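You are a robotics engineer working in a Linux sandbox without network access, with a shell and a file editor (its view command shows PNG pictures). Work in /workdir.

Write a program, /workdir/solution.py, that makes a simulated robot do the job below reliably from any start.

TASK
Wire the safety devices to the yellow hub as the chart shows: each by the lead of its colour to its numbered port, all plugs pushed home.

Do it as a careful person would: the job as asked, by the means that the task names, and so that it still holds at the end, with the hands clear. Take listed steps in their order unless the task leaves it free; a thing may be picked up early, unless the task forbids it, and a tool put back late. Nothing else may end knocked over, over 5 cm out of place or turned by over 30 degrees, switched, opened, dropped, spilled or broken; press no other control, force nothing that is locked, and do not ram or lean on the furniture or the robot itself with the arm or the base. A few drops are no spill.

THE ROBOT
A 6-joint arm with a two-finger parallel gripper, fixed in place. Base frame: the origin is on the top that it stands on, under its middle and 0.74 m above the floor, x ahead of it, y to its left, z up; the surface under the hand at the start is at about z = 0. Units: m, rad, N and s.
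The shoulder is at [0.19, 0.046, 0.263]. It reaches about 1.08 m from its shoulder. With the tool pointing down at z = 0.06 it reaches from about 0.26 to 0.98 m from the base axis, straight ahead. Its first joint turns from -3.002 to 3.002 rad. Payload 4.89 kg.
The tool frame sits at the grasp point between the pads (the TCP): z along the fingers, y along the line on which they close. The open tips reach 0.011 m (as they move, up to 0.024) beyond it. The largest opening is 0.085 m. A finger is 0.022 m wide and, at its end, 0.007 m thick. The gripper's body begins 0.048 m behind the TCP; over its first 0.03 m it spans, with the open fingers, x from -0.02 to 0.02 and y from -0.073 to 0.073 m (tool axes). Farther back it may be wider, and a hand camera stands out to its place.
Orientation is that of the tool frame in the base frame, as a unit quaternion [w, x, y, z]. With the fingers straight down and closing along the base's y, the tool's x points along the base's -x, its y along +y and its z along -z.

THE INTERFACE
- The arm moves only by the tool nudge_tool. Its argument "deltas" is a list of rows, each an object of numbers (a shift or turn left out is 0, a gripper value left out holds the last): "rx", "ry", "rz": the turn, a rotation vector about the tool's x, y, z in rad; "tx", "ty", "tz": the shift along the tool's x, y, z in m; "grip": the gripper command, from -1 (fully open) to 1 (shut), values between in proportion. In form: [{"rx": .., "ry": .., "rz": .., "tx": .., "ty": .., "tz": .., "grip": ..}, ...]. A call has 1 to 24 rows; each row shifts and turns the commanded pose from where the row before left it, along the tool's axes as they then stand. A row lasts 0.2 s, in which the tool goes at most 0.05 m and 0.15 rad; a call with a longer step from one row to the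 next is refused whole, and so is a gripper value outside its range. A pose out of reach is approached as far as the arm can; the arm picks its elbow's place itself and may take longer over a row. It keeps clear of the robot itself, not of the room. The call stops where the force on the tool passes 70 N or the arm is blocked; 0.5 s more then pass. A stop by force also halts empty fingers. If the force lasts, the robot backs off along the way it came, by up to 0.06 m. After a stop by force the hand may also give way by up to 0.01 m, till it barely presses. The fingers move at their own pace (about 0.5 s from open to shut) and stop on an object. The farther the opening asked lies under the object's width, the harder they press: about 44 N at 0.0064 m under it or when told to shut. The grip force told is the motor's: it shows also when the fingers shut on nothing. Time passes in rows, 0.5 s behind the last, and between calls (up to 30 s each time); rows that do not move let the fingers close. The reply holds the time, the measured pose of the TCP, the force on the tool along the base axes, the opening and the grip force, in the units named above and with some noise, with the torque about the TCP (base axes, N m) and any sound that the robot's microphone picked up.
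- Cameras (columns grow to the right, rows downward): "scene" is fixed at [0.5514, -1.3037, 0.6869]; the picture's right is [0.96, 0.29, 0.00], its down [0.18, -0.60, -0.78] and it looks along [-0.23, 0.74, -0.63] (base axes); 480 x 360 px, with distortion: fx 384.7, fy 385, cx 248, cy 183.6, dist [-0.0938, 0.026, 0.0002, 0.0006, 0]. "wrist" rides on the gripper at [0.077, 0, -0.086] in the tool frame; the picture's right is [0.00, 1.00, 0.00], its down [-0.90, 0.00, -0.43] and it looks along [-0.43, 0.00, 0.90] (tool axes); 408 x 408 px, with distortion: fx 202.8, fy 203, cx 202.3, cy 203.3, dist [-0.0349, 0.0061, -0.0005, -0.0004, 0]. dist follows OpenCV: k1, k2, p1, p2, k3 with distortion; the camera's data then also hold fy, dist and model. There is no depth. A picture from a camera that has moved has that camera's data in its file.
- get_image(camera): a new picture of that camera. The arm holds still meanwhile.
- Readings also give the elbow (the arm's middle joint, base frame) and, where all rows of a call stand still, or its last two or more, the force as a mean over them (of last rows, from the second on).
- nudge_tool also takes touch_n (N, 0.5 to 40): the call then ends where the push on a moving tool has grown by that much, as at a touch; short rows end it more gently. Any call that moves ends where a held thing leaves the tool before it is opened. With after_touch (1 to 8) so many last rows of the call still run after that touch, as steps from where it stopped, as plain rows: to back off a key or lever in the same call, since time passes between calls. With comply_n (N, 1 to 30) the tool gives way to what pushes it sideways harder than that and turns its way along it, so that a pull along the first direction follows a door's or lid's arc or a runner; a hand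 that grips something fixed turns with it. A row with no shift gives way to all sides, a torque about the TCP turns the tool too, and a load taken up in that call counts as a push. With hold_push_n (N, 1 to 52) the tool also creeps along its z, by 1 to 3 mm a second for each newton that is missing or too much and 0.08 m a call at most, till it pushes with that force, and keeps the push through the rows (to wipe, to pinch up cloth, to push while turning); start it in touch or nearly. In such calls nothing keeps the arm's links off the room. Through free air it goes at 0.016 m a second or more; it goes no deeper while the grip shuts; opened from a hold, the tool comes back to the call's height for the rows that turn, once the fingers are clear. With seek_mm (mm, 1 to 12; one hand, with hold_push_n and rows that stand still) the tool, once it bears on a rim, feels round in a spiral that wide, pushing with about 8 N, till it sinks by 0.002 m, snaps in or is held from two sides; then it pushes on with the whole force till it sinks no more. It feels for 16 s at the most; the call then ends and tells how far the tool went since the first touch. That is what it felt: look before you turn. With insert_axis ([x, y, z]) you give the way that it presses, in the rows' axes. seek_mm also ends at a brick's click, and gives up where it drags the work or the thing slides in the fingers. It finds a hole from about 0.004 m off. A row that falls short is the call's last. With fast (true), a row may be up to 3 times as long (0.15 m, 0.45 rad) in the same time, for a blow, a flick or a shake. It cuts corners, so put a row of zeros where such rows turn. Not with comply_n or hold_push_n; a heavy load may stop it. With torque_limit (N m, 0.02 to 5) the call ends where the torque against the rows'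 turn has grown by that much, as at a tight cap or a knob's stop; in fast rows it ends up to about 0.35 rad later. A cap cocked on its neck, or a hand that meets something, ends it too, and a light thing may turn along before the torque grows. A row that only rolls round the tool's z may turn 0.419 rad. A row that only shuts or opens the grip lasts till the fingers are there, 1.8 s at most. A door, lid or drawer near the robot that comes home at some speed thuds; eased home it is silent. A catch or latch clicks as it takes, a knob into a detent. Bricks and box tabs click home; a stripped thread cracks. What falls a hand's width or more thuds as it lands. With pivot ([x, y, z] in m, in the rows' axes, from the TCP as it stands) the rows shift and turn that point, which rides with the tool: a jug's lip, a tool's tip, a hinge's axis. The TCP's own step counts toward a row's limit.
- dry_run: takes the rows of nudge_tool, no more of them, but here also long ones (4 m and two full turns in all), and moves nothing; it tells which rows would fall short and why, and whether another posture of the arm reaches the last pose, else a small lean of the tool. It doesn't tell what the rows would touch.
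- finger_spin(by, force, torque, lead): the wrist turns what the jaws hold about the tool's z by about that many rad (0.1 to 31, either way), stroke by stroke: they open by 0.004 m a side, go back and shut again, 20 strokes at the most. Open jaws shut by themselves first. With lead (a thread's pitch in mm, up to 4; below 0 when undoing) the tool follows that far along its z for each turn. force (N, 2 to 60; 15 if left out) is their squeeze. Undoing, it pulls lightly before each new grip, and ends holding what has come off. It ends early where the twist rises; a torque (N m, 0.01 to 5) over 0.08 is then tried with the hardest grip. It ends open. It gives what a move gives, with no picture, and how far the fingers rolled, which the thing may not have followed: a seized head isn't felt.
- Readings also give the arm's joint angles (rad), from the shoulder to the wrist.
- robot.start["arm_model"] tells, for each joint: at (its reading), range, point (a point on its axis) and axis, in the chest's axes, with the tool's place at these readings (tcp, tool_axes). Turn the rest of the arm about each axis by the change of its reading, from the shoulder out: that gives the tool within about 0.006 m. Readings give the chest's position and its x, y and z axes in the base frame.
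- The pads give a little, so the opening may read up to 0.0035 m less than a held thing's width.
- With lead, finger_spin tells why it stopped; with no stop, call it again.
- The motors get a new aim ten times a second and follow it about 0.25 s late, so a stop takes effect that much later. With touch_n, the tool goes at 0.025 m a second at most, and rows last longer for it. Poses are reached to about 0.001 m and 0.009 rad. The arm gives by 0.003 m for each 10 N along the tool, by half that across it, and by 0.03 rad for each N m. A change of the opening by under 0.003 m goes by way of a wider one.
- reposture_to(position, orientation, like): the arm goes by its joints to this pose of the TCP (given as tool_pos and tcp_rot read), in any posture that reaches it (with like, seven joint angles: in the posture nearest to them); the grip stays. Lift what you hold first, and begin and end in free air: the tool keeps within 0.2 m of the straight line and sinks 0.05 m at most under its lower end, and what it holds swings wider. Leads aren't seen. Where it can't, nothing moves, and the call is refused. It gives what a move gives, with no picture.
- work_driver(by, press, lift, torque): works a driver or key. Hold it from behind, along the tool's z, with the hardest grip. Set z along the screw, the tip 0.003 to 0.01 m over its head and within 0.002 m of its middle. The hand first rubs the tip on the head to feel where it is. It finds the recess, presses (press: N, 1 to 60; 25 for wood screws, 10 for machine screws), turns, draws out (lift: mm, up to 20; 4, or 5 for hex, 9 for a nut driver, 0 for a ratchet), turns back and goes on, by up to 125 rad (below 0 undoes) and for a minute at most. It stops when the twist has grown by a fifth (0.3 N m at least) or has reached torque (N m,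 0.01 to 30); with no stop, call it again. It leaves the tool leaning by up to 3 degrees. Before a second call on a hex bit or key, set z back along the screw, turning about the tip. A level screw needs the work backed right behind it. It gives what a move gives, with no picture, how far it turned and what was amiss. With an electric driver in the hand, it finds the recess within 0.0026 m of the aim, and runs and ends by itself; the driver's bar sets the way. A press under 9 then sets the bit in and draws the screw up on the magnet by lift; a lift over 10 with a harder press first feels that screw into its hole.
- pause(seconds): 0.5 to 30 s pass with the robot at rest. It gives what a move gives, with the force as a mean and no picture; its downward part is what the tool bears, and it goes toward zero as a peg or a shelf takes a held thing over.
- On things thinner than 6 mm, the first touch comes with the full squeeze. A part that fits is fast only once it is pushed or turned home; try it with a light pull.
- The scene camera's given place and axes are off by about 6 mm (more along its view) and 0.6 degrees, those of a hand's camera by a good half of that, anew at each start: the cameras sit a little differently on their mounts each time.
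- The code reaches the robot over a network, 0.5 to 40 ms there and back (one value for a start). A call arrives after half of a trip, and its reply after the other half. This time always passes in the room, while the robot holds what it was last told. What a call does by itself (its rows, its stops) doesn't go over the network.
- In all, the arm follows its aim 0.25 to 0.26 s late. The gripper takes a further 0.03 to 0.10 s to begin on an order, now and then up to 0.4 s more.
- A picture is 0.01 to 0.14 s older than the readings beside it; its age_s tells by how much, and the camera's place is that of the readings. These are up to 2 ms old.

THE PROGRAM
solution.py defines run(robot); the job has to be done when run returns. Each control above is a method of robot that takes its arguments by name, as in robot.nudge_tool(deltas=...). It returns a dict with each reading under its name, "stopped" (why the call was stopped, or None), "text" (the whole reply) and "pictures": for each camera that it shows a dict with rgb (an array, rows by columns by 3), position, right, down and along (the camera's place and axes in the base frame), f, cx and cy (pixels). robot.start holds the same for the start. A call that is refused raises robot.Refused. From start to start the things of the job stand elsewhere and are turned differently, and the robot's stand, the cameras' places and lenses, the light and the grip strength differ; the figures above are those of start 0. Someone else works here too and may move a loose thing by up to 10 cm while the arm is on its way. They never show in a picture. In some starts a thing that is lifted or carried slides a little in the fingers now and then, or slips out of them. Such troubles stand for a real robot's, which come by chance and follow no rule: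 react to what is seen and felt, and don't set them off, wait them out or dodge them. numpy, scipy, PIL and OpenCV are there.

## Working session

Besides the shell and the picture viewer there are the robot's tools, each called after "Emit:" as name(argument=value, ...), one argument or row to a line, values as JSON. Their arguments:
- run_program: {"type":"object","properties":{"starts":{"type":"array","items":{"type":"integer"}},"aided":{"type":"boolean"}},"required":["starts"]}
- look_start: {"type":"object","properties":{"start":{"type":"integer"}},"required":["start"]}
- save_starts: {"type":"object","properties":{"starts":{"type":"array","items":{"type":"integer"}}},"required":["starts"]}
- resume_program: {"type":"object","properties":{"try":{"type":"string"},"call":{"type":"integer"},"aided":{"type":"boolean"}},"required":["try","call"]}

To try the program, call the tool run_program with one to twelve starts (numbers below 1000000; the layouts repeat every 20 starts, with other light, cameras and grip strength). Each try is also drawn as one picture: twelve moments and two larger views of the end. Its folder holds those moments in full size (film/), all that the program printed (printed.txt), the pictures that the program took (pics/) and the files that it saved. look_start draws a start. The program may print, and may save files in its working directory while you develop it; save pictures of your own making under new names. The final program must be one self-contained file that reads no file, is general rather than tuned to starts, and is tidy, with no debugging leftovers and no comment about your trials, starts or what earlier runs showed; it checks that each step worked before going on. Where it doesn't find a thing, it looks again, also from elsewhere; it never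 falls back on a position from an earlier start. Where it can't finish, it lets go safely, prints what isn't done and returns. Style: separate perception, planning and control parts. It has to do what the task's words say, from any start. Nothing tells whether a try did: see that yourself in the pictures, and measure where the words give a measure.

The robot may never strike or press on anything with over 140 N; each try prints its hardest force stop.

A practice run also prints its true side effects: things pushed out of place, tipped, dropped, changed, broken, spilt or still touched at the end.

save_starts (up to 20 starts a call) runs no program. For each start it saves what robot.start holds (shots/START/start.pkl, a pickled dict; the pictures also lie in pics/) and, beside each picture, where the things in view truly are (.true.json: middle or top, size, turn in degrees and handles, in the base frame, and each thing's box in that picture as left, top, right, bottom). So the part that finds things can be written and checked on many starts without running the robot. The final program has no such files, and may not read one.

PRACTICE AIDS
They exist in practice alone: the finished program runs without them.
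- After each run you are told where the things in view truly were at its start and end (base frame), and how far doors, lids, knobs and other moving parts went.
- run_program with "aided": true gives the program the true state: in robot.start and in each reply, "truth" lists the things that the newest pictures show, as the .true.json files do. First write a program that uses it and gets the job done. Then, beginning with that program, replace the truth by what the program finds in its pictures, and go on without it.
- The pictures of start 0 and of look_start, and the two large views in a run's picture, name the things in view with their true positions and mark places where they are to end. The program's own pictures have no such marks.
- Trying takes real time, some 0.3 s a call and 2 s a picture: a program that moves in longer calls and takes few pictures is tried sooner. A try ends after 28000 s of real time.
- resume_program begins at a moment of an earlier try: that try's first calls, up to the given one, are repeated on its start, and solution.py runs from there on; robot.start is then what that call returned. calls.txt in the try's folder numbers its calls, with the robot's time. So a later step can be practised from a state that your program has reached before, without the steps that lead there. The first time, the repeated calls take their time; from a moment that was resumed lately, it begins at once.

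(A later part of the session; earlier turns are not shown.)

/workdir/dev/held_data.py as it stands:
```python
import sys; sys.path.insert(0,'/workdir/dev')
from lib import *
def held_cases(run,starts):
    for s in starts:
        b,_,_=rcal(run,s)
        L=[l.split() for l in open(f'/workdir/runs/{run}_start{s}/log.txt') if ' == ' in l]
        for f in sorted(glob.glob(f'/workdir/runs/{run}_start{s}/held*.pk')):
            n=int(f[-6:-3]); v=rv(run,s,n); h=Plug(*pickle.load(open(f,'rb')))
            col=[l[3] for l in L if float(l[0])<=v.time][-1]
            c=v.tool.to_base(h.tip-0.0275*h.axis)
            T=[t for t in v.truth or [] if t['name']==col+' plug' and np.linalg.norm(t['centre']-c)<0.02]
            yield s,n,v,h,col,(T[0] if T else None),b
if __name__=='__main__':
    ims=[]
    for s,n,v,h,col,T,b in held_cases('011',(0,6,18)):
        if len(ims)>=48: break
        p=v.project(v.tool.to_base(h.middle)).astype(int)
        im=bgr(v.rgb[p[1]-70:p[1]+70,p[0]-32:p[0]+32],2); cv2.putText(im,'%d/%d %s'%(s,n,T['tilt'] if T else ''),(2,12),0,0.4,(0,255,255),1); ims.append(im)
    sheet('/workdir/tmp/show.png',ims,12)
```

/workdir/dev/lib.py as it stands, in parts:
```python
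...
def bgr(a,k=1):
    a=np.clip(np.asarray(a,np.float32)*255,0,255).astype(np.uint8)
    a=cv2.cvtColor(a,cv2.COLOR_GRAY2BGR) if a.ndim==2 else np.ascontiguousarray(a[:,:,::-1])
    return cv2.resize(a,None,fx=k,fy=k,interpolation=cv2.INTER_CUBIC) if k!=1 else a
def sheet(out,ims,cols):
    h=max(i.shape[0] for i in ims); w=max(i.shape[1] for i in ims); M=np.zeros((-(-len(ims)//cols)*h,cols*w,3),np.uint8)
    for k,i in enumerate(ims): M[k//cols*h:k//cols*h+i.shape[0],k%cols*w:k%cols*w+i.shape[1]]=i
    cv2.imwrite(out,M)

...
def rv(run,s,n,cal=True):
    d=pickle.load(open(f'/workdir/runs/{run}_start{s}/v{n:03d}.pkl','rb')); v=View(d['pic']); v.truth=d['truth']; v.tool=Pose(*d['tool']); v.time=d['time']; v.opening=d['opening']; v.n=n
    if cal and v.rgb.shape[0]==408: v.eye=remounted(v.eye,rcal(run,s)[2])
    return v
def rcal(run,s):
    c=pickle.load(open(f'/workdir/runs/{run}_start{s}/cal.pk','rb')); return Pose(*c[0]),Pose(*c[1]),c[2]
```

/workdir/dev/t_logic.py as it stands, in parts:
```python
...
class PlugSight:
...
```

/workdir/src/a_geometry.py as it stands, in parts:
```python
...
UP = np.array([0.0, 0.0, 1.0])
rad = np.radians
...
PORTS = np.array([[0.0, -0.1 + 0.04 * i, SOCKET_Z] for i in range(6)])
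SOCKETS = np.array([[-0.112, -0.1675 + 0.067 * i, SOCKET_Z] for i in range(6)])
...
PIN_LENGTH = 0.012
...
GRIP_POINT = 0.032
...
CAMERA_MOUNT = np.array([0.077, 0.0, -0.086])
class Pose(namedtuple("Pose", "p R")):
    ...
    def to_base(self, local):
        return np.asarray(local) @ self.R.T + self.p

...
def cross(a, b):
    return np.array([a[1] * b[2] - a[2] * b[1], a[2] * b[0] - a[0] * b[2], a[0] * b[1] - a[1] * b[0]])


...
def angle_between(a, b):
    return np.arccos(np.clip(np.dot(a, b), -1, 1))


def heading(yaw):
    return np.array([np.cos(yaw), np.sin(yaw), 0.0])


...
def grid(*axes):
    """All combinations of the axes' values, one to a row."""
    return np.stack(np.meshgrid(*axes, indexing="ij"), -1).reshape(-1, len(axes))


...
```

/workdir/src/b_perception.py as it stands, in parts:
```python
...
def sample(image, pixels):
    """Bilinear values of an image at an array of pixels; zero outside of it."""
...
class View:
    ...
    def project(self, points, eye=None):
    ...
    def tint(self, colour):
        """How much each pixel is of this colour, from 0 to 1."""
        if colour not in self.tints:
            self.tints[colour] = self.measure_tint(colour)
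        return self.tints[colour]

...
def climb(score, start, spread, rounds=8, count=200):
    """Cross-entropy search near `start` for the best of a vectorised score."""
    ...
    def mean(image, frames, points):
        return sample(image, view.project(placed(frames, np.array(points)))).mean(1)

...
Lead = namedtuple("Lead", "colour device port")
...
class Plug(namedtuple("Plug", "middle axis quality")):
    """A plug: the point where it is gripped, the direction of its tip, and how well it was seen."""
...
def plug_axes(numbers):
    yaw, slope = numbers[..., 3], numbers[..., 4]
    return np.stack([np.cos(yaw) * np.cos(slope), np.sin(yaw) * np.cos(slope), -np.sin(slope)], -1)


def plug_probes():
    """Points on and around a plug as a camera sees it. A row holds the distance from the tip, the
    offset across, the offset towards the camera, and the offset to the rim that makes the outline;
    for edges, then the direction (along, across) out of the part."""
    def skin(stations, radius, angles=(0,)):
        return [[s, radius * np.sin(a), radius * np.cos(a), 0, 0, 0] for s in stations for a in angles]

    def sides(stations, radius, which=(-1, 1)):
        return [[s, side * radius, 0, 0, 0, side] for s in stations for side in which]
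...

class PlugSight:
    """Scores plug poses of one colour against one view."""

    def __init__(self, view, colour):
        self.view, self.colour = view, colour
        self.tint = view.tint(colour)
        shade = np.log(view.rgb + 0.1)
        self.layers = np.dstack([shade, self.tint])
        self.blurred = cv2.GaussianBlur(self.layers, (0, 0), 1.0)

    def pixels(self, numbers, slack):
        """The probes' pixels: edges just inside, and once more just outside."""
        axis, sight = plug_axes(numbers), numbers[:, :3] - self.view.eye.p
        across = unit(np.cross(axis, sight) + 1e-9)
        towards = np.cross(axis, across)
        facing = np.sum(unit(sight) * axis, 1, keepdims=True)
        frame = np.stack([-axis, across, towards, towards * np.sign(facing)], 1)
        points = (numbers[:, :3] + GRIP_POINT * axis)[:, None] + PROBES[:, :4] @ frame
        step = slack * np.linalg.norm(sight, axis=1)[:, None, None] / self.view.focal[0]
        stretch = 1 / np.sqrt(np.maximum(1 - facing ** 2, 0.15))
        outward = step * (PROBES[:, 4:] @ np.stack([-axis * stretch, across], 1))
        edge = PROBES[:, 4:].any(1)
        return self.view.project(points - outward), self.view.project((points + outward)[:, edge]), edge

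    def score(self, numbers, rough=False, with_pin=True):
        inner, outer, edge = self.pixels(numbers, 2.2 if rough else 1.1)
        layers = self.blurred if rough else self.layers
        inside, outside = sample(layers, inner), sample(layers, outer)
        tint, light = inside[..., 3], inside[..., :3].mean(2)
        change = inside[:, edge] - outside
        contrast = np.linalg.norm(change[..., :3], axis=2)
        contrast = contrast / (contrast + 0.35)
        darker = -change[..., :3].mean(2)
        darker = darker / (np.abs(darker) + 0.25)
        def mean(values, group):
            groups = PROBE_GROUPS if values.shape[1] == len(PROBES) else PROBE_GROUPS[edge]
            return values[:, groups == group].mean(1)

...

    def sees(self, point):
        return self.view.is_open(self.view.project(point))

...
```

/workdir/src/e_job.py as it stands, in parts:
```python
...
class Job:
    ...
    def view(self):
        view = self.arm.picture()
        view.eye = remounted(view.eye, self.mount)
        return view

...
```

View /workdir/tmp/show.png

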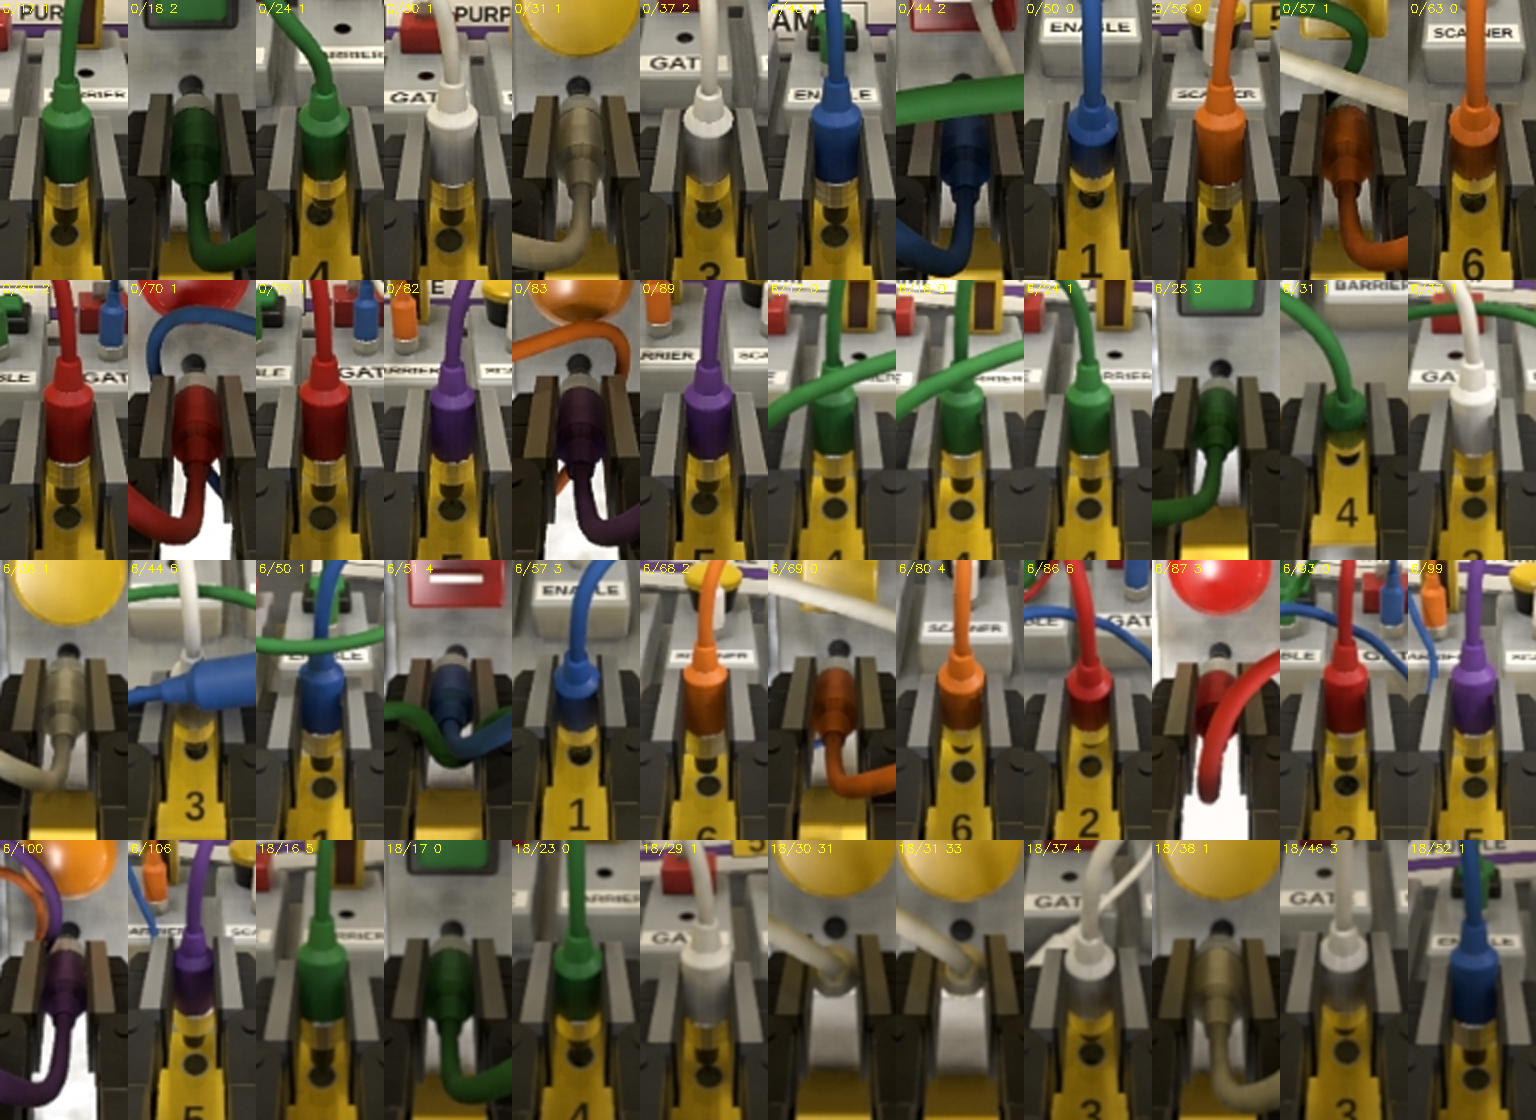

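```bash
cd /workdir && cat > dev/t_held.py <<'EOF'
import sys; sys.path.insert(0,'/workdir/dev')
from held_data import *
def fit_held(view,tool,held,colour):
    sight=PlugSight(view,colour)
    def plugs(x):
        a=np.arctan2(held.axis[0],held.axis[2])+x[:,2]
        axes=np.c_[np.sin(a),0*a,np.cos(a)]@tool.R.T
        mid=tool.to_base(held.middle+np.c_[x[:,0],x[:,3],x[:,1]])
        return np.c_[mid,np.arctan2(axes[:,1],axes[:,0]),-np.arcsin(axes[:,2])]
    def score(x):
        return sight.score(plugs(x))-W*((x[:,0]**2+x[:,1]**2)/0.004**2+x[:,3]**2/0.002**2)
    G=grid(np.arange(-0.008,0.0081,0.001),np.arange(-0.008,0.0081,0.001),rad(np.arange(-45,46,3)),[0])
    sc=score(G); x,q=climb(score,G[np.argmax(sc)],[0.0007,0.0007,0.03,0.0005],5,100)
    x0,q0=climb(lambda y:score(y),np.zeros(4),[0.001,0.001,1e-5,0.0005],4,80)
    n=plugs(x[None])[0]
    return Plug(n[:3],plug_axes(n),q),x,q0
W=0.01
R=[]
for s,n,v,h,col,T,b in held_cases('011',(0,2,4,5,6,10,14,18)):
    if T is None: continue
    p,x,q0=fit_held(v,v.tool,h,col)
    tilt=np.degrees(angle_between(p.axis,-UP)); e=b.R.T@(p.tip-0.0275*p.axis-T['centre'])*1000
    R.append((s,n,col,'top' if h.axis[2]>0.9 else 'side',T['tilt'],np.degrees(x[2]),p.quality,q0,e))
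for r in R:
    if r[4]>4 or abs(abs(r[5])-r[4])>6 or r[6]<0.6: print(*r[:5],'fit %.0f q%.2f q0 %.2f'%r[5:8],r[8].round(1))
for k in ('top','side'):
    A=np.array([(r[5],r[6],*r[8]) for r in R if r[3]==k and r[4]<=2]); print(k,len(A),np.percentile(A,[5,50,95],axis=0).round(2))
EOF
python3 dev/t_held.py
```

```text
0 30 white side 1 fit -41 q0.57 q0 0.47 [-3.5 -0.   6.4]
0 31 white top 1 fit -1 q0.59 q0 0.58 [-4.1 -0.  -1.2]
0 37 white side 2 fit -28 q0.49 q0 0.30 [-1.9  0.7  3.8]
0 44 blue top 2 fit 21 q0.62 q0 0.53 [1.5 0.1 1.7]
0 50 blue side 0 fit -21 q0.61 q0 0.56 [-3.2  0.6  1.5]
0 57 orange top 1 fit 45 q0.75 q0 0.56 [-2.   2.4  3. ]
0 63 orange side 0 fit -13 q0.74 q0 0.72 [-0.7  0.2 -0.8]
0 70 red top 1 fit 13 q0.84 q0 0.72 [ 1.3  0.8 -0.4]
2 18 green top 0 fit 13 q0.77 q0 0.72 [0.4 1.1 0.4]
2 30 white side 1 fit -43 q0.56 q0 0.43 [-6.4 -0.1  4.5]
2 31 white top 2 fit -1 q0.55 q0 0.51 [-5.5 -0.6  3.1]
2 79 white side 3 fit -45 q0.61 q0 0.51 [-4.2  0.4  5.4]
2 85 blue side 33 fit -29 q0.82 q0 0.52 [0.7 0.7 1.5]
2 90 blue side 20 fit -18 q0.88 q0 0.71 [-0.9  1.   0.7]
2 91 blue side 12 fit -8 q0.87 q0 0.80 [-1.5  0.3 -0.1]
2 92 blue top 1 fit 40 q0.70 q0 0.71 [ 2.1 -0.2 -3.5]
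2 185 red side 24 fit -20 q0.69 q0 0.52 [ 4.2 -0.5 11.5]
2 186 red side 33 fit -34 q0.70 q0 0.49 [ 3.3 -0.5 10.9]
2 202 red top 1 fit 11 q0.81 q0 0.70 [ 1.4  1.3 -1.6]
4 18 green top 1 fit 9 q0.72 q0 0.61 [ 1.9 -0.5 -2.2]
4 30 white side 1 fit -33 q0.55 q0 0.37 [-2.1 -0.2  8.5]
4 31 white top 2 fit -5 q0.50 q0 0.46 [-3.5 -0.5 -3.4]
4 41 white side 3 fit -29 q0.47 q0 0.29 [-1.3  0.   3.7]
4 54 blue side 1 fit -13 q0.68 q0 0.63 [-2.4  0.1 -1.5]
4 71 orange top 1 fit 15 q0.74 q0 0.64 [ 0.8 -0.5  2.3]
4 78 orange side 1 fit -9 q0.67 q0 0.51 [-0.5 -0.7  0.5]
4 85 red top 0 fit 11 q0.77 q0 0.64 [ 1.1 -0.4 -0.3]
4 101 red side 4 fit 45 q0.59 q0 0.48 [-4.1 -0.   2.2]
5 18 green top 0 fit 9 q0.78 q0 0.69 [ 1.7  0.2 -3.7]
5 45 white side 1 fit -26 q0.60 q0 0.55 [-2.3  0.4 -0.6]
5 52 white side 0 fit -24 q0.53 q0 0.47 [-2.1 -0.   3.8]
5 65 blue side 1 fit -22 q0.59 q0 0.54 [-3.5 -0.   2.4]
5 72 orange top 0 fit 21 q0.59 q0 0.42 [ 5.2 -0.1  2.8]
5 85 red top 0 fit 10 q0.80 q0 0.70 [ 1.8 -0.  -2.4]
6 31 green side 1 fit -11 q0.58 q0 0.48 [-2.5  0.3  2.2]
6 37 white side 1 fit -40 q0.62 q0 0.59 [-3.8 -0.4  8.6]
6 38 white top 1 fit -2 q0.59 q0 0.55 [-3.2  0.  -1.2]
6 44 white side 6 fit -3 q0.32 q0 0.30 [3.7 0.6 0.4]
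6 57 blue side 3 fit -21 q0.61 q0 0.51 [-2.6 -0.3  1. ]
6 69 orange top 0 fit 13 q0.78 q0 0.69 [ 0.5 -0.3  0.7]
6 86 red side 6 fit 6 q0.61 q0 0.53 [-0.4 -0.7  1. ]
6 87 red top 3 fit 11 q0.80 q0 0.67 [ 1.1  0.2 -1. ]
10 18 green top 1 fit 10 q0.79 q0 0.70 [ 2.1  0.2 -3.9]
10 30 white side 1 fit -37 q0.56 q0 0.51 [-1.5  0.9  8.9]
10 31 white top 0 fit 1 q0.52 q0 0.51 [-3.   0.1 -0.6]
10 37 white side 6 fit -10 q0.51 q0 0.29 [ 0.   0.9 -0.3]
10 73 red top 1 fit 10 q0.76 q0 0.65 [ 2.1  0.3 -0.6]
10 116 white side 0 fit 37 q0.44 q0 0.25 [-5.8  1.6  2.5]
14 22 green side 6 fit 3 q0.67 q0 0.63 [-3.1 -0.3 -2. ]
14 23 green top 0 fit 9 q0.76 q0 0.64 [ 2.3  0.1 -2.5]
14 39 green side 2 fit -41 q0.58 q0 0.53 [ 0.1  0.2 -0.7]
14 45 white side 0 fit -27 q0.53 q0 0.39 [-0.3 -0.   1.1]
14 46 white top 2 fit 8 q0.56 q0 0.53 [-0.6 -0.4 -0.9]
14 52 white side 2 fit -42 q0.36 q0 0.25 [-5.5  0.2  3.1]
14 77 orange top 2 fit 17 q0.60 q0 0.53 [0.4 0.8 0.7]
14 83 orange side 1 fit -7 q0.72 q0 0.61 [-1.3  0.4 -2.3]
14 92 red side 8 fit 8 q0.60 q0 0.51 [-0.2 -0.1 -0.4]
14 93 red top 1 fit 12 q0.65 q0 0.55 [ 1.3 -0.7 -0.3]
14 131 white side 1 fit -40 q0.56 q0 0.49 [-1.7 -0.4  8.1]
18 16 green side 5 fit -7 q0.80 q0 0.75 [-2.6  0.3 -1. ]
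18 17 green top 0 fit 9 q0.79 q0 0.66 [ 2.2  0.2 -3.1]
18 23 green side 0 fit -4 q0.60 q0 0.57 [-0.3 -0.5 -1.3]
18 29 white side 1 fit -29 q0.60 q0 0.42 [-2.9  0.1  8.3]
18 30 white top 31 fit -1 q0.58 q0 0.57 [-5.1 -0.5  4.2]
18 31 white top 33 fit 1 q0.56 q0 0.55 [-4.7 -0.1  4.3]
18 37 white side 4 fit -48 q0.51 q0 0.28 [-4.9  0.2  3.8]
18 38 white top 1 fit -7 q0.49 q0 0.45 [-5.   0.8 -3.1]
18 46 white side 3 fit -48 q0.44 q0 0.28 [-0.6  0.5  0.6]
18 53 blue top 0 fit 11 q0.71 q0 0.56 [ 2.9  0.1 -2. ]
18 59 blue side 1 fit -24 q0.59 q0 0.50 [-3.6 -0.1  0.9]
18 71 orange top 1 fit 11 q0.40 q0 0.34 [-0.4  0.8  0.6]
18 198 white side 0 fit -32 q0.48 q0 0.27 [-2.   0.   1.7]
top 36 [[-2.96  0.5  -4.29 -0.61 -3.51]
 [ 8.94  0.73  1.19  0.12 -0.78]
 [25.75  0.81  2.42  1.14  2.8 ]]
side 67 [[-41.01   0.5   -3.76  -0.52  -2.28]
 [ -3.63   0.79  -1.81   0.1    0.04]
 [  0.92   0.87  -0.02   0.92   8.25]]
```

```bash
cd /workdir && cat > tmp/hz.py <<'EOF'
import sys; sys.path.insert(0,'/workdir/dev')
from held_data import *
want={(0,17),(0,18),(0,30),(0,31),(0,37),(0,50),(2,85),(2,90),(2,186),(18,30),(4,41),(0,83)}
ims=[]
for s,n,v,h,col,T,b in held_cases('011',(0,2,4,18)):
    if (s,n) not in want: continue
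    p=v.project(v.tool.to_base(h.middle)).astype(int); k=4
    im=bgr(v.rgb[p[1]-55:p[1]+55,p[0]-26:p[0]+26]**0.7,k)
    if T is not None:
        ax=v.tool.R@h.axis; c=np.array(T['centre']); 
        if T['tilt']>10:
            ax=heading(rad(T['yaw']-90))*np.sin(rad(T['tilt']))-UP*np.cos(rad(T['tilt']))
    ax=v.tool.R@h.axis; tip=v.tool.to_base(h.tip); y=v.tool.R[:,1]; w=np.cross(ax,y)
    for st,r in ((0,4.25),(12,7),(22,7),(44,7),(55,3.5)):
        a=np.linspace(0,2*np.pi,14)[:,None]
        q=(v.project(tip-st/1000*ax+r/1000*(np.cos(a)*y+np.sin(a)*w))-[p[0]-26,p[1]-55])*k+(k-1)/2
        for x in q: cv2.circle(im,tuple(np.round(x).astype(int)),1,(255,0,255),-1)
    cv2.putText(im,'%d/%d %s'%(s,n,(T['tilt'],T['yaw']) if T else ''),(2,12),0,0.45,(0,255,255),1); ims.append(im)
sheet('/workdir/tmp/show.png',ims,6)
EOF
python3 tmp/hz.py
```

```text
(no output)
```

View /workdir/tmp/show.png

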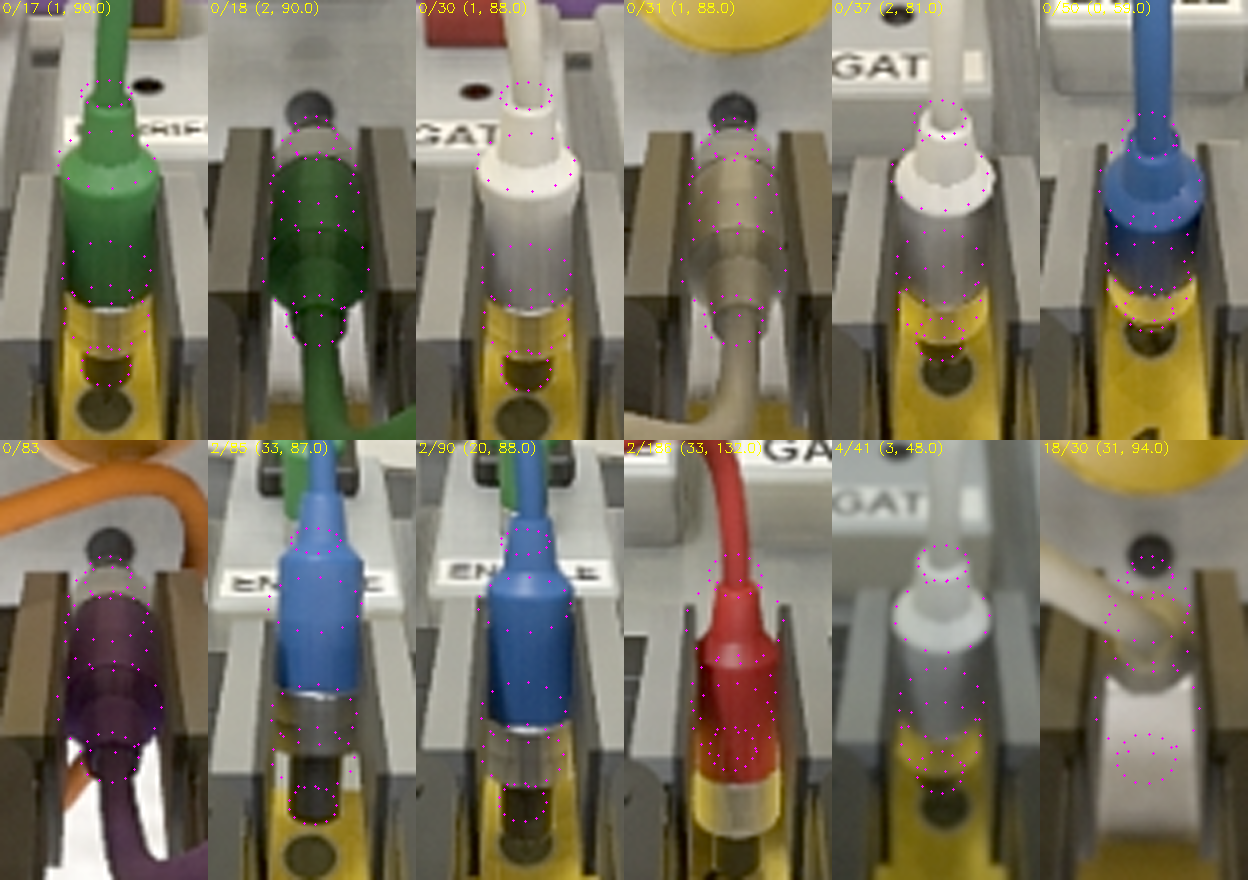

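```bash
cd /workdir && cat > dev/t_held.py <<'EOF'
import sys; sys.path.insert(0,'/workdir/dev')
from held_data import *
def rings():
    rows=[]
    def arc(s,r,angles,g): rows.extend([(s,r*np.sin(a),r*np.cos(a),1,0,g) for a in angles])
    def side(ss,r,g): rows.extend([(s,k*r,0,0,k,g) for s in ss for k in (-1,1)])
    arc(22,7,(-0.8,-0.4,0,0.4,0.8),0); arc(12,7,(-0.8,-0.4,0,0.4,0.8),1); arc(0,4.25,(-0.5,0,0.5),2)
    arc(41.5,7,(-0.8,-0.4,0,0.4,0.8),3); arc(42,7,(-2.3,-1.95,1.95,2.3),4); side((50,53),3.9,5); side((1.5,4),4.25,6)
    for s in (25.5,29,32.5,36): arc(s,7,(-0.5,0.5),7)
    arc(54,3.6,(-2.1,-0.7,0,0.7,2.1),8)
    arc(17,7,(-0.5,0.5),9)
    return np.array(rows)*[1e-3,1e-3,1e-3,1,1,1]
RG=rings()
def cues(view,tool,held,x,colour):
    img=np.dstack([np.log(view.rgb+0.06),view.tint(colour)])
    a=np.arctan2(held.axis[0],held.axis[2])+x[:,2]
    ax=np.c_[np.sin(a),0*a,np.cos(a)]; mid=held.middle+np.c_[x[:,0],x[:,3],x[:,1]]
    to=np.c_[np.cos(a),0*a,-np.sin(a)]; to*=np.sign(np.sum(to*(CAMERA_MOUNT-mid),1))[:,None]
    P=(mid+GRIP_POINT*ax)[:,None]-RG[:,0,None]*ax[:,None]+RG[:,1,None]*np.array([0,1,0])+RG[:,2,None]*to[:,None]
    px=view.project(tool.to_base(P)); d=RG[:,[4,3]]*1.1
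    A,B=sample(img,px-d),sample(img,px+d)
    c=np.linalg.norm((A-B)[...,:3],axis=2); c=c/(c+0.25)
    return np.stack([c[:,RG[:,5]==g].mean(1) for g in range(10)],1)
WT=np.array([1.5,1,0.7,0.6,0.8,0.5,0.5,-1.5,0.5,-0.4])
def fit_held(view,tool,held,colour):
    score=lambda x: cues(view,tool,held,x,colour)@WT-W*((x[:,0]**2+x[:,1]**2)/0.004**2+x[:,3]**2/0.002**2)
    G=grid(np.arange(-0.007,0.0071,0.001),np.arange(-0.007,0.0071,0.001),rad(np.arange(-45,46,3)),[-0.0005,0.0005])
    sc=score(G); x,q=climb(score,G[np.argmax(sc)],[0.0007,0.0007,0.03,0.0005],5,100)
    near=np.abs(G[:,2])<0.11; x0,q0=climb(score,G[near][np.argmax(sc[near])],[0.0005,0.0005,1e-5,0.0005],4,80)
    return x,q,q0
W=0.1
R=[]
for s,n,v,h,col,T,b in held_cases('011',(0,2,4,5,6,10,14,18)):
    x,q,q0=fit_held(v,v.tool,h,col)
    R.append((s,n,col,'top' if h.axis[2]>0.9 else 'side',T['tilt'] if T else -1,np.degrees(x[2]),q,q0,x[[0,1,3]]*1000))
for r in R:
    if r[4]>6 or abs(r[5])>9: print(*r[:5],'fit %.0f q%.2f q0 %.2f'%r[5:8],r[8].round(1))
for k in ('top','side'):
    A=np.array([(r[5],r[6],*r[8]) for r in R if r[3]==k and 0<=r[4]<=2]); print(k,len(A),np.percentile(A,[5,50,95],axis=0).round(2))
EOF
python3 dev/t_held.py
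```

```text
0 31 white top 1 fit 12 q3.21 q0 3.12 [-1.8  0.7  0.9]
0 70 red top 1 fit 14 q3.83 q0 3.66 [-2.8  1.7  0.4]
2 85 blue side 33 fit -20 q3.56 q0 2.72 [4.4 5.  0.8]
2 90 blue side 20 fit -34 q4.15 q0 3.14 [-0.6  3.6  1. ]
2 91 blue side 12 fit -11 q4.12 q0 3.96 [5.9 2.6 0.7]
2 92 blue top 1 fit 10 q3.46 q0 3.18 [-2.4  0.5  0.9]
2 130 purple top -1 fit 14 q3.79 q0 3.52 [-3.3  1.3  0.8]
2 138 purple top -1 fit 11 q3.77 q0 3.91 [-2.7  0.3  0.7]
2 185 red side 24 fit -22 q3.65 q0 2.70 [-7.3  0.1  0.7]
2 186 red side 33 fit -29 q3.74 q0 2.42 [-6.3 -1.9  0.5]
4 18 green top 1 fit 11 q3.36 q0 3.30 [-2.4  1.7 -0.5]
4 85 red top 0 fit 11 q3.41 q0 3.28 [-2.3  1.4 -0.4]
4 108 purple top -1 fit 10 q3.65 q0 3.52 [-2.8  1.2 -0. ]
5 18 green top 0 fit 11 q3.75 q0 3.43 [-2.1  1.4  0.5]
5 59 blue top 0 fit 12 q3.58 q0 3.55 [-2.1  2.1 -0.1]
5 71 orange side 4 fit -9 q3.82 q0 3.82 [-0.  -0.4  0.2]
6 44 white side 6 fit 12 q2.73 q0 2.52 [-3.4 -2.8 -0.4]
6 69 orange top 0 fit 11 q3.35 q0 3.29 [-2.2  2.1  0.4]
6 87 red top 3 fit 11 q3.47 q0 3.12 [-2.2  0.8 -0.1]
10 31 white top 0 fit 10 q3.29 q0 3.05 [-1.1  0.4  0.3]
10 37 white side 6 fit -9 q2.92 q0 2.84 [1.9 1.4 0.7]
14 23 green top 0 fit 9 q3.49 q0 3.43 [-2.4  1.7 -0.3]
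14 46 white top 2 fit 9 q3.05 q0 2.84 [-1.6  1.7 -0.2]
14 77 orange top 2 fit 9 q2.71 q0 2.66 [-1.7  1.1 -0.2]
14 92 red side 8 fit 3 q3.19 q0 3.18 [-1.4  1.6  0.2]
14 93 red top 1 fit 13 q3.25 q0 3.01 [-2.4  0.3  0.4]
18 30 white top 31 fit -16 q2.53 q0 2.35 [4.6 2.2 0.4]
18 31 white top 33 fit -2 q2.66 q0 2.62 [ 3.9  1.9 -0.6]
18 53 blue top 0 fit 11 q3.77 q0 3.54 [-2.6  1.9 -0.1]
top 36 [[-1.04  2.78 -2.61 -0.28 -0.54]
 [ 7.43  3.39 -1.42  0.7   0.28]
 [12.52  3.8   0.66  2.09  0.9 ]]
side 67 [[-5.92  2.98 -1.46 -1.1  -0.5 ]
 [-3.88  3.9  -0.47  0.58  0.18]
 [-0.76  4.26  1.44  1.71  0.87]]
```

```bash
cd /workdir && rm -rf tmp/src_v2 && cp -r src tmp/src_v2 && python3 - <<'EOF'
import re
p='/workdir/src/b_perception.py'; s=open(p).read()
a=s.index('def plug_probes():'); b=s.index('class PlugSight:')
s=s[:a]+'''# Probes are points on and around a plug as a camera sees it. A row holds (in mm) the distance from
# the tip, the offset across, the offset towards the camera and the offset to the rim that makes the
# outline; for edges, then the direction (along, across) out of the part.


def skin(stations, radius, angles=(0,)):
    return [[s, radius * np.sin(a), radius * np.cos(a), 0, 0, 0] for s in stations for a in angles]


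def sides(stations, radius, which=(-1, 1)):
    return [[s, side * radius, 0, 0, 0, side] for s in stations for side in which]


def arc(station, radius, angles, way=1, outline=0):
    return [[station, radius * np.sin(a), (1 - abs(outline)) * radius * np.cos(a),
             outline * radius * np.cos(a), way, 0] for a in angles]


def probe_table(groups):
    """All probes of the named groups as one array, and each probe's group."""
    table = np.vstack(list(groups.values())) * [0.001, 0.001, 0.001, 0.001, 1, 1]
    return table, np.repeat(list(groups), [len(rows) for rows in groups.values()])


PROBES, PROBE_GROUPS = probe_table({
    "body": skin((25, 29, 33, 37, 41), 7, (-0.65, 0, 0.65)),
    "tail": skin((48, 52), 4) + skin((58, 62), 2.5),
    "ring": skin((15, 19), 7, (-0.6, 0, 0.6)),
    "pin": skin((3, 7), 4.2, (-0.6, 0.6)),
    "flank": [row[:5] + [0] for row in sides((27, 33, 39), 10.5) + sides((52, 57), 7.5)],
    "ring edge": sides((14.5, 19.5), 7),
    "seam": arc(22, 7, (-0.7, -0.25, 0.25, 0.7), -1),
    "pin edge": sides((2.5, 6), 4.25) + arc(0, 4.25, (-0.4, 0.4), -1, 1),
    "pin root": arc(12, 7, (-0.3, 0.3)),
    "left edge": sides((24, 28.5, 33, 37.5, 42), 7, [-1]),
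    "right edge": sides((24, 28.5, 33, 37.5, 42), 7, [1]),
    "left tail": sides([50], 4.1, [-1]) + sides([53.5], 3.65, [-1]) + arc(44, 7, [-1.05], 1, -1),
    "right tail": sides([50], 4.1, [1]) + sides([53.5], 3.65, [1]) + arc(44, 7, [1.05], 1, -1),
})

# The lines of an upright plug seen from above its tail, each with its weight: the places where
# there is no edge count against it.
FRONT = (-0.8, -0.4, 0, 0.4, 0.8)
LINES = {
    "seam": (1.5, arc(22, 7, FRONT)),
    "ring end": (1.0, arc(12, 7, FRONT)),
    "shoulder": (0.6, arc(41.5, 7, FRONT)),
    "far shoulder": (0.8, arc(42, 7, (-2.3, -1.95, 1.95, 2.3))),
    "tail": (0.5, sides((50, 53), 3.9)),
    "tail end": (0.5, arc(54, 3.6, (-2.1, -0.7, 0, 0.7, 2.1))),
    "pin": (1.2, arc(0, 4.25, (-0.5, 0, 0.5)) + sides((2.5,), 4.25)),
    "plain body": (-1.5, sum((arc(station, 7, (-0.5, 0.5)) for station in (25.5, 29, 32.5, 36)), [])),
    "plain ring": (-0.4, arc(17, 7, (-0.5, 0.5))),
}


'''+s[b:]
s=s.replace('''    def pixels(self, numbers, slack):''','''    def pixels(self, numbers, probes, slack):''')
s=s.replace('''[:, None] + PROBES[:, :4] @ frame''','''[:, None] + probes[:, :4] @ frame''').replace('''step * (PROBES[:, 4:] @''','''step * (probes[:, 4:] @''').replace('edge = PROBES[:, 4:].any(1)','edge = probes[:, 4:].any(1)')
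s=s.replace('self.pixels(numbers, 2.2 if rough else 1.1)','self.pixels(numbers, PROBES, 2.2 if rough else 1.1)')
s=s.replace('''    def sees(self, point):''','''    def line_score(self, numbers, without=()):
        """How well a plug's lines lie on the picture's edges, whatever the shade."""
        lines = {name: rows for name, (_, rows) in LINES.items() if name not in without}
        probes, groups = probe_table(lines)
        inner, outer, _ = self.pixels(numbers, probes, 1.1)
        contrast = np.linalg.norm((sample(self.layers, inner) - sample(self.layers, outer))[..., :3], axis=2)
        contrast = contrast / (contrast + 0.22)
        return sum(LINES[name][0] * contrast[:, groups == name].mean(1) for name in lines)

    def sees(self, point):''')
open(p,'w').write(s)
EOF
cat > dev/t_seat.py <<'EOF'
import sys; sys.path.insert(0,'/workdir/dev')
from lib import *
LEADS=[Lead('red',0,1),Lead('green',1,3),Lead('blue',2,0),Lead('orange',3,5),Lead('white',4,2),Lead('purple',5,4)]
def seat_cases(run,starts):
    for s in starts:
        b,_,_=rcal(run,s)
        L=[l.split() for l in open(f'/workdir/runs/{run}_start{s}/log.txt') if ' seat ' in l]
        for n in sorted({int(l[1][1:]) for l in L}):
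            V=[rv(run,s,k) for k in (n-2,n-1,n)]
            for l in L:
                if int(l[1][1:])!=n: continue
                lead=[x for x in LEADS if x.colour==l[3]][0]; sock=b.to_base(PORTS[lead.port] if l[4]=='port' else SOCKETS[lead.device])
                T=[t['centre'][2]*1000-55 for v in V for t in v.truth or [] if t['name']==lead.colour+' plug' and np.hypot(*(t['centre']-sock)[:2])<0.003]
                yield s,n,V,lead,l[4],sock,(T[0] if T else 0 if lead.colour=='purple' else None),float(l[5]),float(l[6])
def fit2(views,socket,colour):
    heights = np.arange(-0.003, 0.008, 0.00025)
    offsets = grid(heights, (-0.0005,0,0.0005), (-0.0005, 0, 0.0005))[:, ::-1]
    numbers = np.c_[socket + (GRIP_POINT - PIN_LENGTH) * UP + offsets, np.tile([0, np.pi / 2], (len(offsets), 1))]
    sc=np.array([PlugSight(v,colour).line_score(numbers,['pin']).reshape(len(heights),-1).max(1) for v in views])
    m=sc.mean(0); return m.max(),heights[np.argmax(m)]*1000
if __name__=='__main__':
    R=[]
    for s,n,V,lead,kind,sock,T,q,h in seat_cases('011',(0,2,4,5,6,10,14,18)):
        q2,h2=fit2(V,sock,lead.colour); R.append((T,h,h2,q,q2,kind))
        if T is None or T>0.5 or abs(h2)>1.2: print(s,n,lead.colour,kind,T,'old',q,h,'new %.2f %.2f'%(q2,h2))
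    for k in ('port','socket'):
        A=np.array([r[:5] for r in R if r[0] is not None and r[0]<0.5 and r[5]==k]); print(k,len(A),np.percentile(A,[0,5,50,95,100],axis=0).round(2))
EOF
python3 dev/t_seat.py
```

```text
0 92 blue port 0.0 old 0.89 1.0 new 2.69 1.50
0 92 green port 0.0 old 0.88 1.0 new 2.60 3.00
0 92 orange port 0.0 old 0.89 0.0 new 2.80 2.50
2 169 orange port 0.0 old 0.9 0.0 new 2.81 2.50
2 169 green port 0.0 old 0.84 2.0 new 2.67 2.50
2 169 red port None old 0.27 8.5 new 1.69 2.50
2 169 blue port 0.0 old 0.76 1.5 new 2.53 1.50
2 169 purple socket 0 old 0.86 3.0 new 2.24 1.50
2 172 orange port 0.0 old 0.89 0.0 new 2.83 2.75
2 172 green port 0.0 old 0.84 1.5 new 2.66 2.00
2 172 blue port 0.0 old 0.77 1.5 new 2.54 2.50
2 172 purple socket 0 old 0.85 1.5 new 2.21 1.75
2 221 orange port 0.0 old 0.9 1.0 new 2.83 2.75
2 221 blue port None old 0.27 6.0 new 1.57 7.75
2 221 purple socket 0 old 0.83 3.0 new 2.37 1.25
2 221 blue socket 3.0 old 0.91 2.5 new 2.92 3.00
2 224 orange port 0.0 old 0.89 1.0 new 2.81 2.75
2 224 green port 0.0 old 0.66 1.5 new 1.99 2.75
2 224 red port 0.0 old 0.84 0.5 new 2.73 2.00
2 224 orange socket 0.0 old 0.89 1.5 new 2.85 1.25
2 224 red socket 1.0 old 0.86 1.0 new 2.75 0.50
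2 224 blue socket 3.0 old 0.91 3.0 new 2.88 3.25
4 117 green port 0.0 old 0.82 1.0 new 2.23 3.50
4 117 orange port 0.0 old 0.85 1.5 new 2.35 3.25
4 117 blue port 0.0 old 0.86 2.5 new 2.22 1.75
4 117 blue socket 0.0 old 0.84 1.5 new 2.56 1.50
5 256 green port 0.0 old 0.88 0.5 new 2.54 3.50
5 256 red port 1.0 old 0.9 0.5 new 2.81 1.50
5 256 white port 0.0 old 0.88 0.5 new 2.61 1.25
5 256 orange socket 2.0 old 0.79 3.5 new 2.47 2.00
5 421 green port 0.0 old 0.89 1.5 new 2.53 3.00
5 421 red port 1.0 old 0.9 1.0 new 2.81 1.00
5 421 orange socket 2.0 old 0.78 3.0 new 2.45 2.25
6 109 blue port 0.0 old 0.88 2.5 new 2.36 1.75
6 109 orange port 0.0 old 0.88 1.0 new 2.66 3.25
6 109 green port 3.0 old 0.85 4.5 new 2.33 6.50
6 109 blue socket 0.0 old 0.76 3.0 new 2.14 1.25
6 109 orange socket 0.0 old 0.84 1.5 new 2.42 1.25
10 66 white port None old 0.33 12.0 new 1.70 3.00
10 66 green port 0.0 old 0.81 1.5 new 2.17 2.25
10 66 white socket 1.0 old 0.86 1.0 new 2.62 1.00
10 110 red port 1.0 old 0.85 1.0 new 2.73 1.75
10 110 orange port 0.0 old 0.88 0.5 new 2.57 2.50
10 110 blue port 0.0 old 0.88 1.5 new 2.47 2.50
10 110 green port 0.0 old 0.83 2.0 new 2.46 3.25
10 110 white socket 1.0 old 0.8 0.0 new 2.41 1.25
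10 119 red port 1.0 old 0.81 2.0 new 2.75 2.00
10 119 orange port 0.0 old 0.88 0.5 new 2.55 2.75
10 119 blue port 0.0 old 0.88 1.5 new 2.49 2.00
10 119 green port 0.0 old 0.86 1.5 new 2.52 2.75
10 119 purple socket 0 old 0.78 1.0 new 2.38 1.25
10 119 white socket 1.0 old 0.75 0.5 new 2.42 1.00
14 86 white port None old 0.36 11.5 new 1.83 2.50
14 86 green port 0.0 old 0.84 1.5 new 2.54 2.50
14 86 white socket 1.0 old 0.84 -1.0 new 2.42 0.50
14 120 orange port 0.0 old 0.84 0.5 new 2.40 3.25
14 120 green port 0.0 old 0.83 1.5 new 2.37 2.50
14 120 blue port 0.0 old 0.85 2.0 new 2.24 3.00
14 120 white socket 1.0 old 0.83 -1.0 new 2.38 0.00
14 134 orange port 0.0 old 0.83 -0.5 new 2.34 2.75
14 134 green port 0.0 old 0.83 1.5 new 2.20 3.00
14 134 blue port 0.0 old 0.85 1.0 new 2.26 2.50
14 134 white socket 1.0 old 0.82 -1.0 new 2.29 -0.75
18 80 white port None old 0.31 12.0 new 1.62 3.25
18 80 green port 0.0 old 0.82 2.0 new 2.43 2.50
18 80 white socket 1.0 old 0.86 1.0 new 2.85 0.25
18 114 green port 0.0 old 0.83 2.5 new 2.34 3.25
18 114 orange port 0.0 old 0.86 0.5 new 2.45 2.75
18 114 red port 0.0 old 0.86 2.0 new 2.60 2.25
18 114 white socket 1.0 old 0.86 0.5 new 2.64 0.75
18 201 blue port 0.0 old 0.86 1.0 new 2.47 1.50
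18 201 green port 0.0 old 0.81 0.5 new 2.30 1.50
18 201 purple port 0 old 0.24 0.0 new 1.46 2.75
18 201 orange port 0.0 old 0.85 1.0 new 2.53 2.75
18 201 red port 0.0 old 0.84 1.5 new 2.55 2.00
18 201 purple socket 0 old 0.79 3.0 new 2.30 3.50
18 201 white socket 1.0 old 0.87 1.0 new 2.86 1.25
18 210 blue port 0.0 old 0.86 1.0 new 2.41 1.25
18 210 green port 0.0 old 0.81 0.5 new 2.30 1.25
18 210 purple port 0 old 0.67 3.0 new 2.12 2.00
18 210 orange port 0.0 old 0.85 -0.5 new 2.53 2.75
18 210 red port 0.0 old 0.84 1.0 new 2.56 2.25
18 210 purple socket 0 old 0.73 3.0 new 2.31 3.25
18 210 white socket 1.0 old 0.86 1.0 new 2.55 1.25
port 91 [[ 0.   -1.5  -0.75  0.24  1.46]
 [ 0.   -1.   -0.5   0.66  2.07]
 [ 0.    1.    1.5   0.84  2.49]
 [ 0.    2.5   3.25  0.9   2.81]
 [ 0.   12.    3.5   0.92  2.94]]
socket 89 [[ 0.   -2.   -0.75  0.67  2.  ]
 [ 0.   -1.   -0.15  0.77  2.16]
 [ 0.    0.    0.5   0.86  2.58]
 [ 0.    2.8   1.4   0.9   3.09]
 [ 0.    3.    3.5   0.92  3.22]]
```

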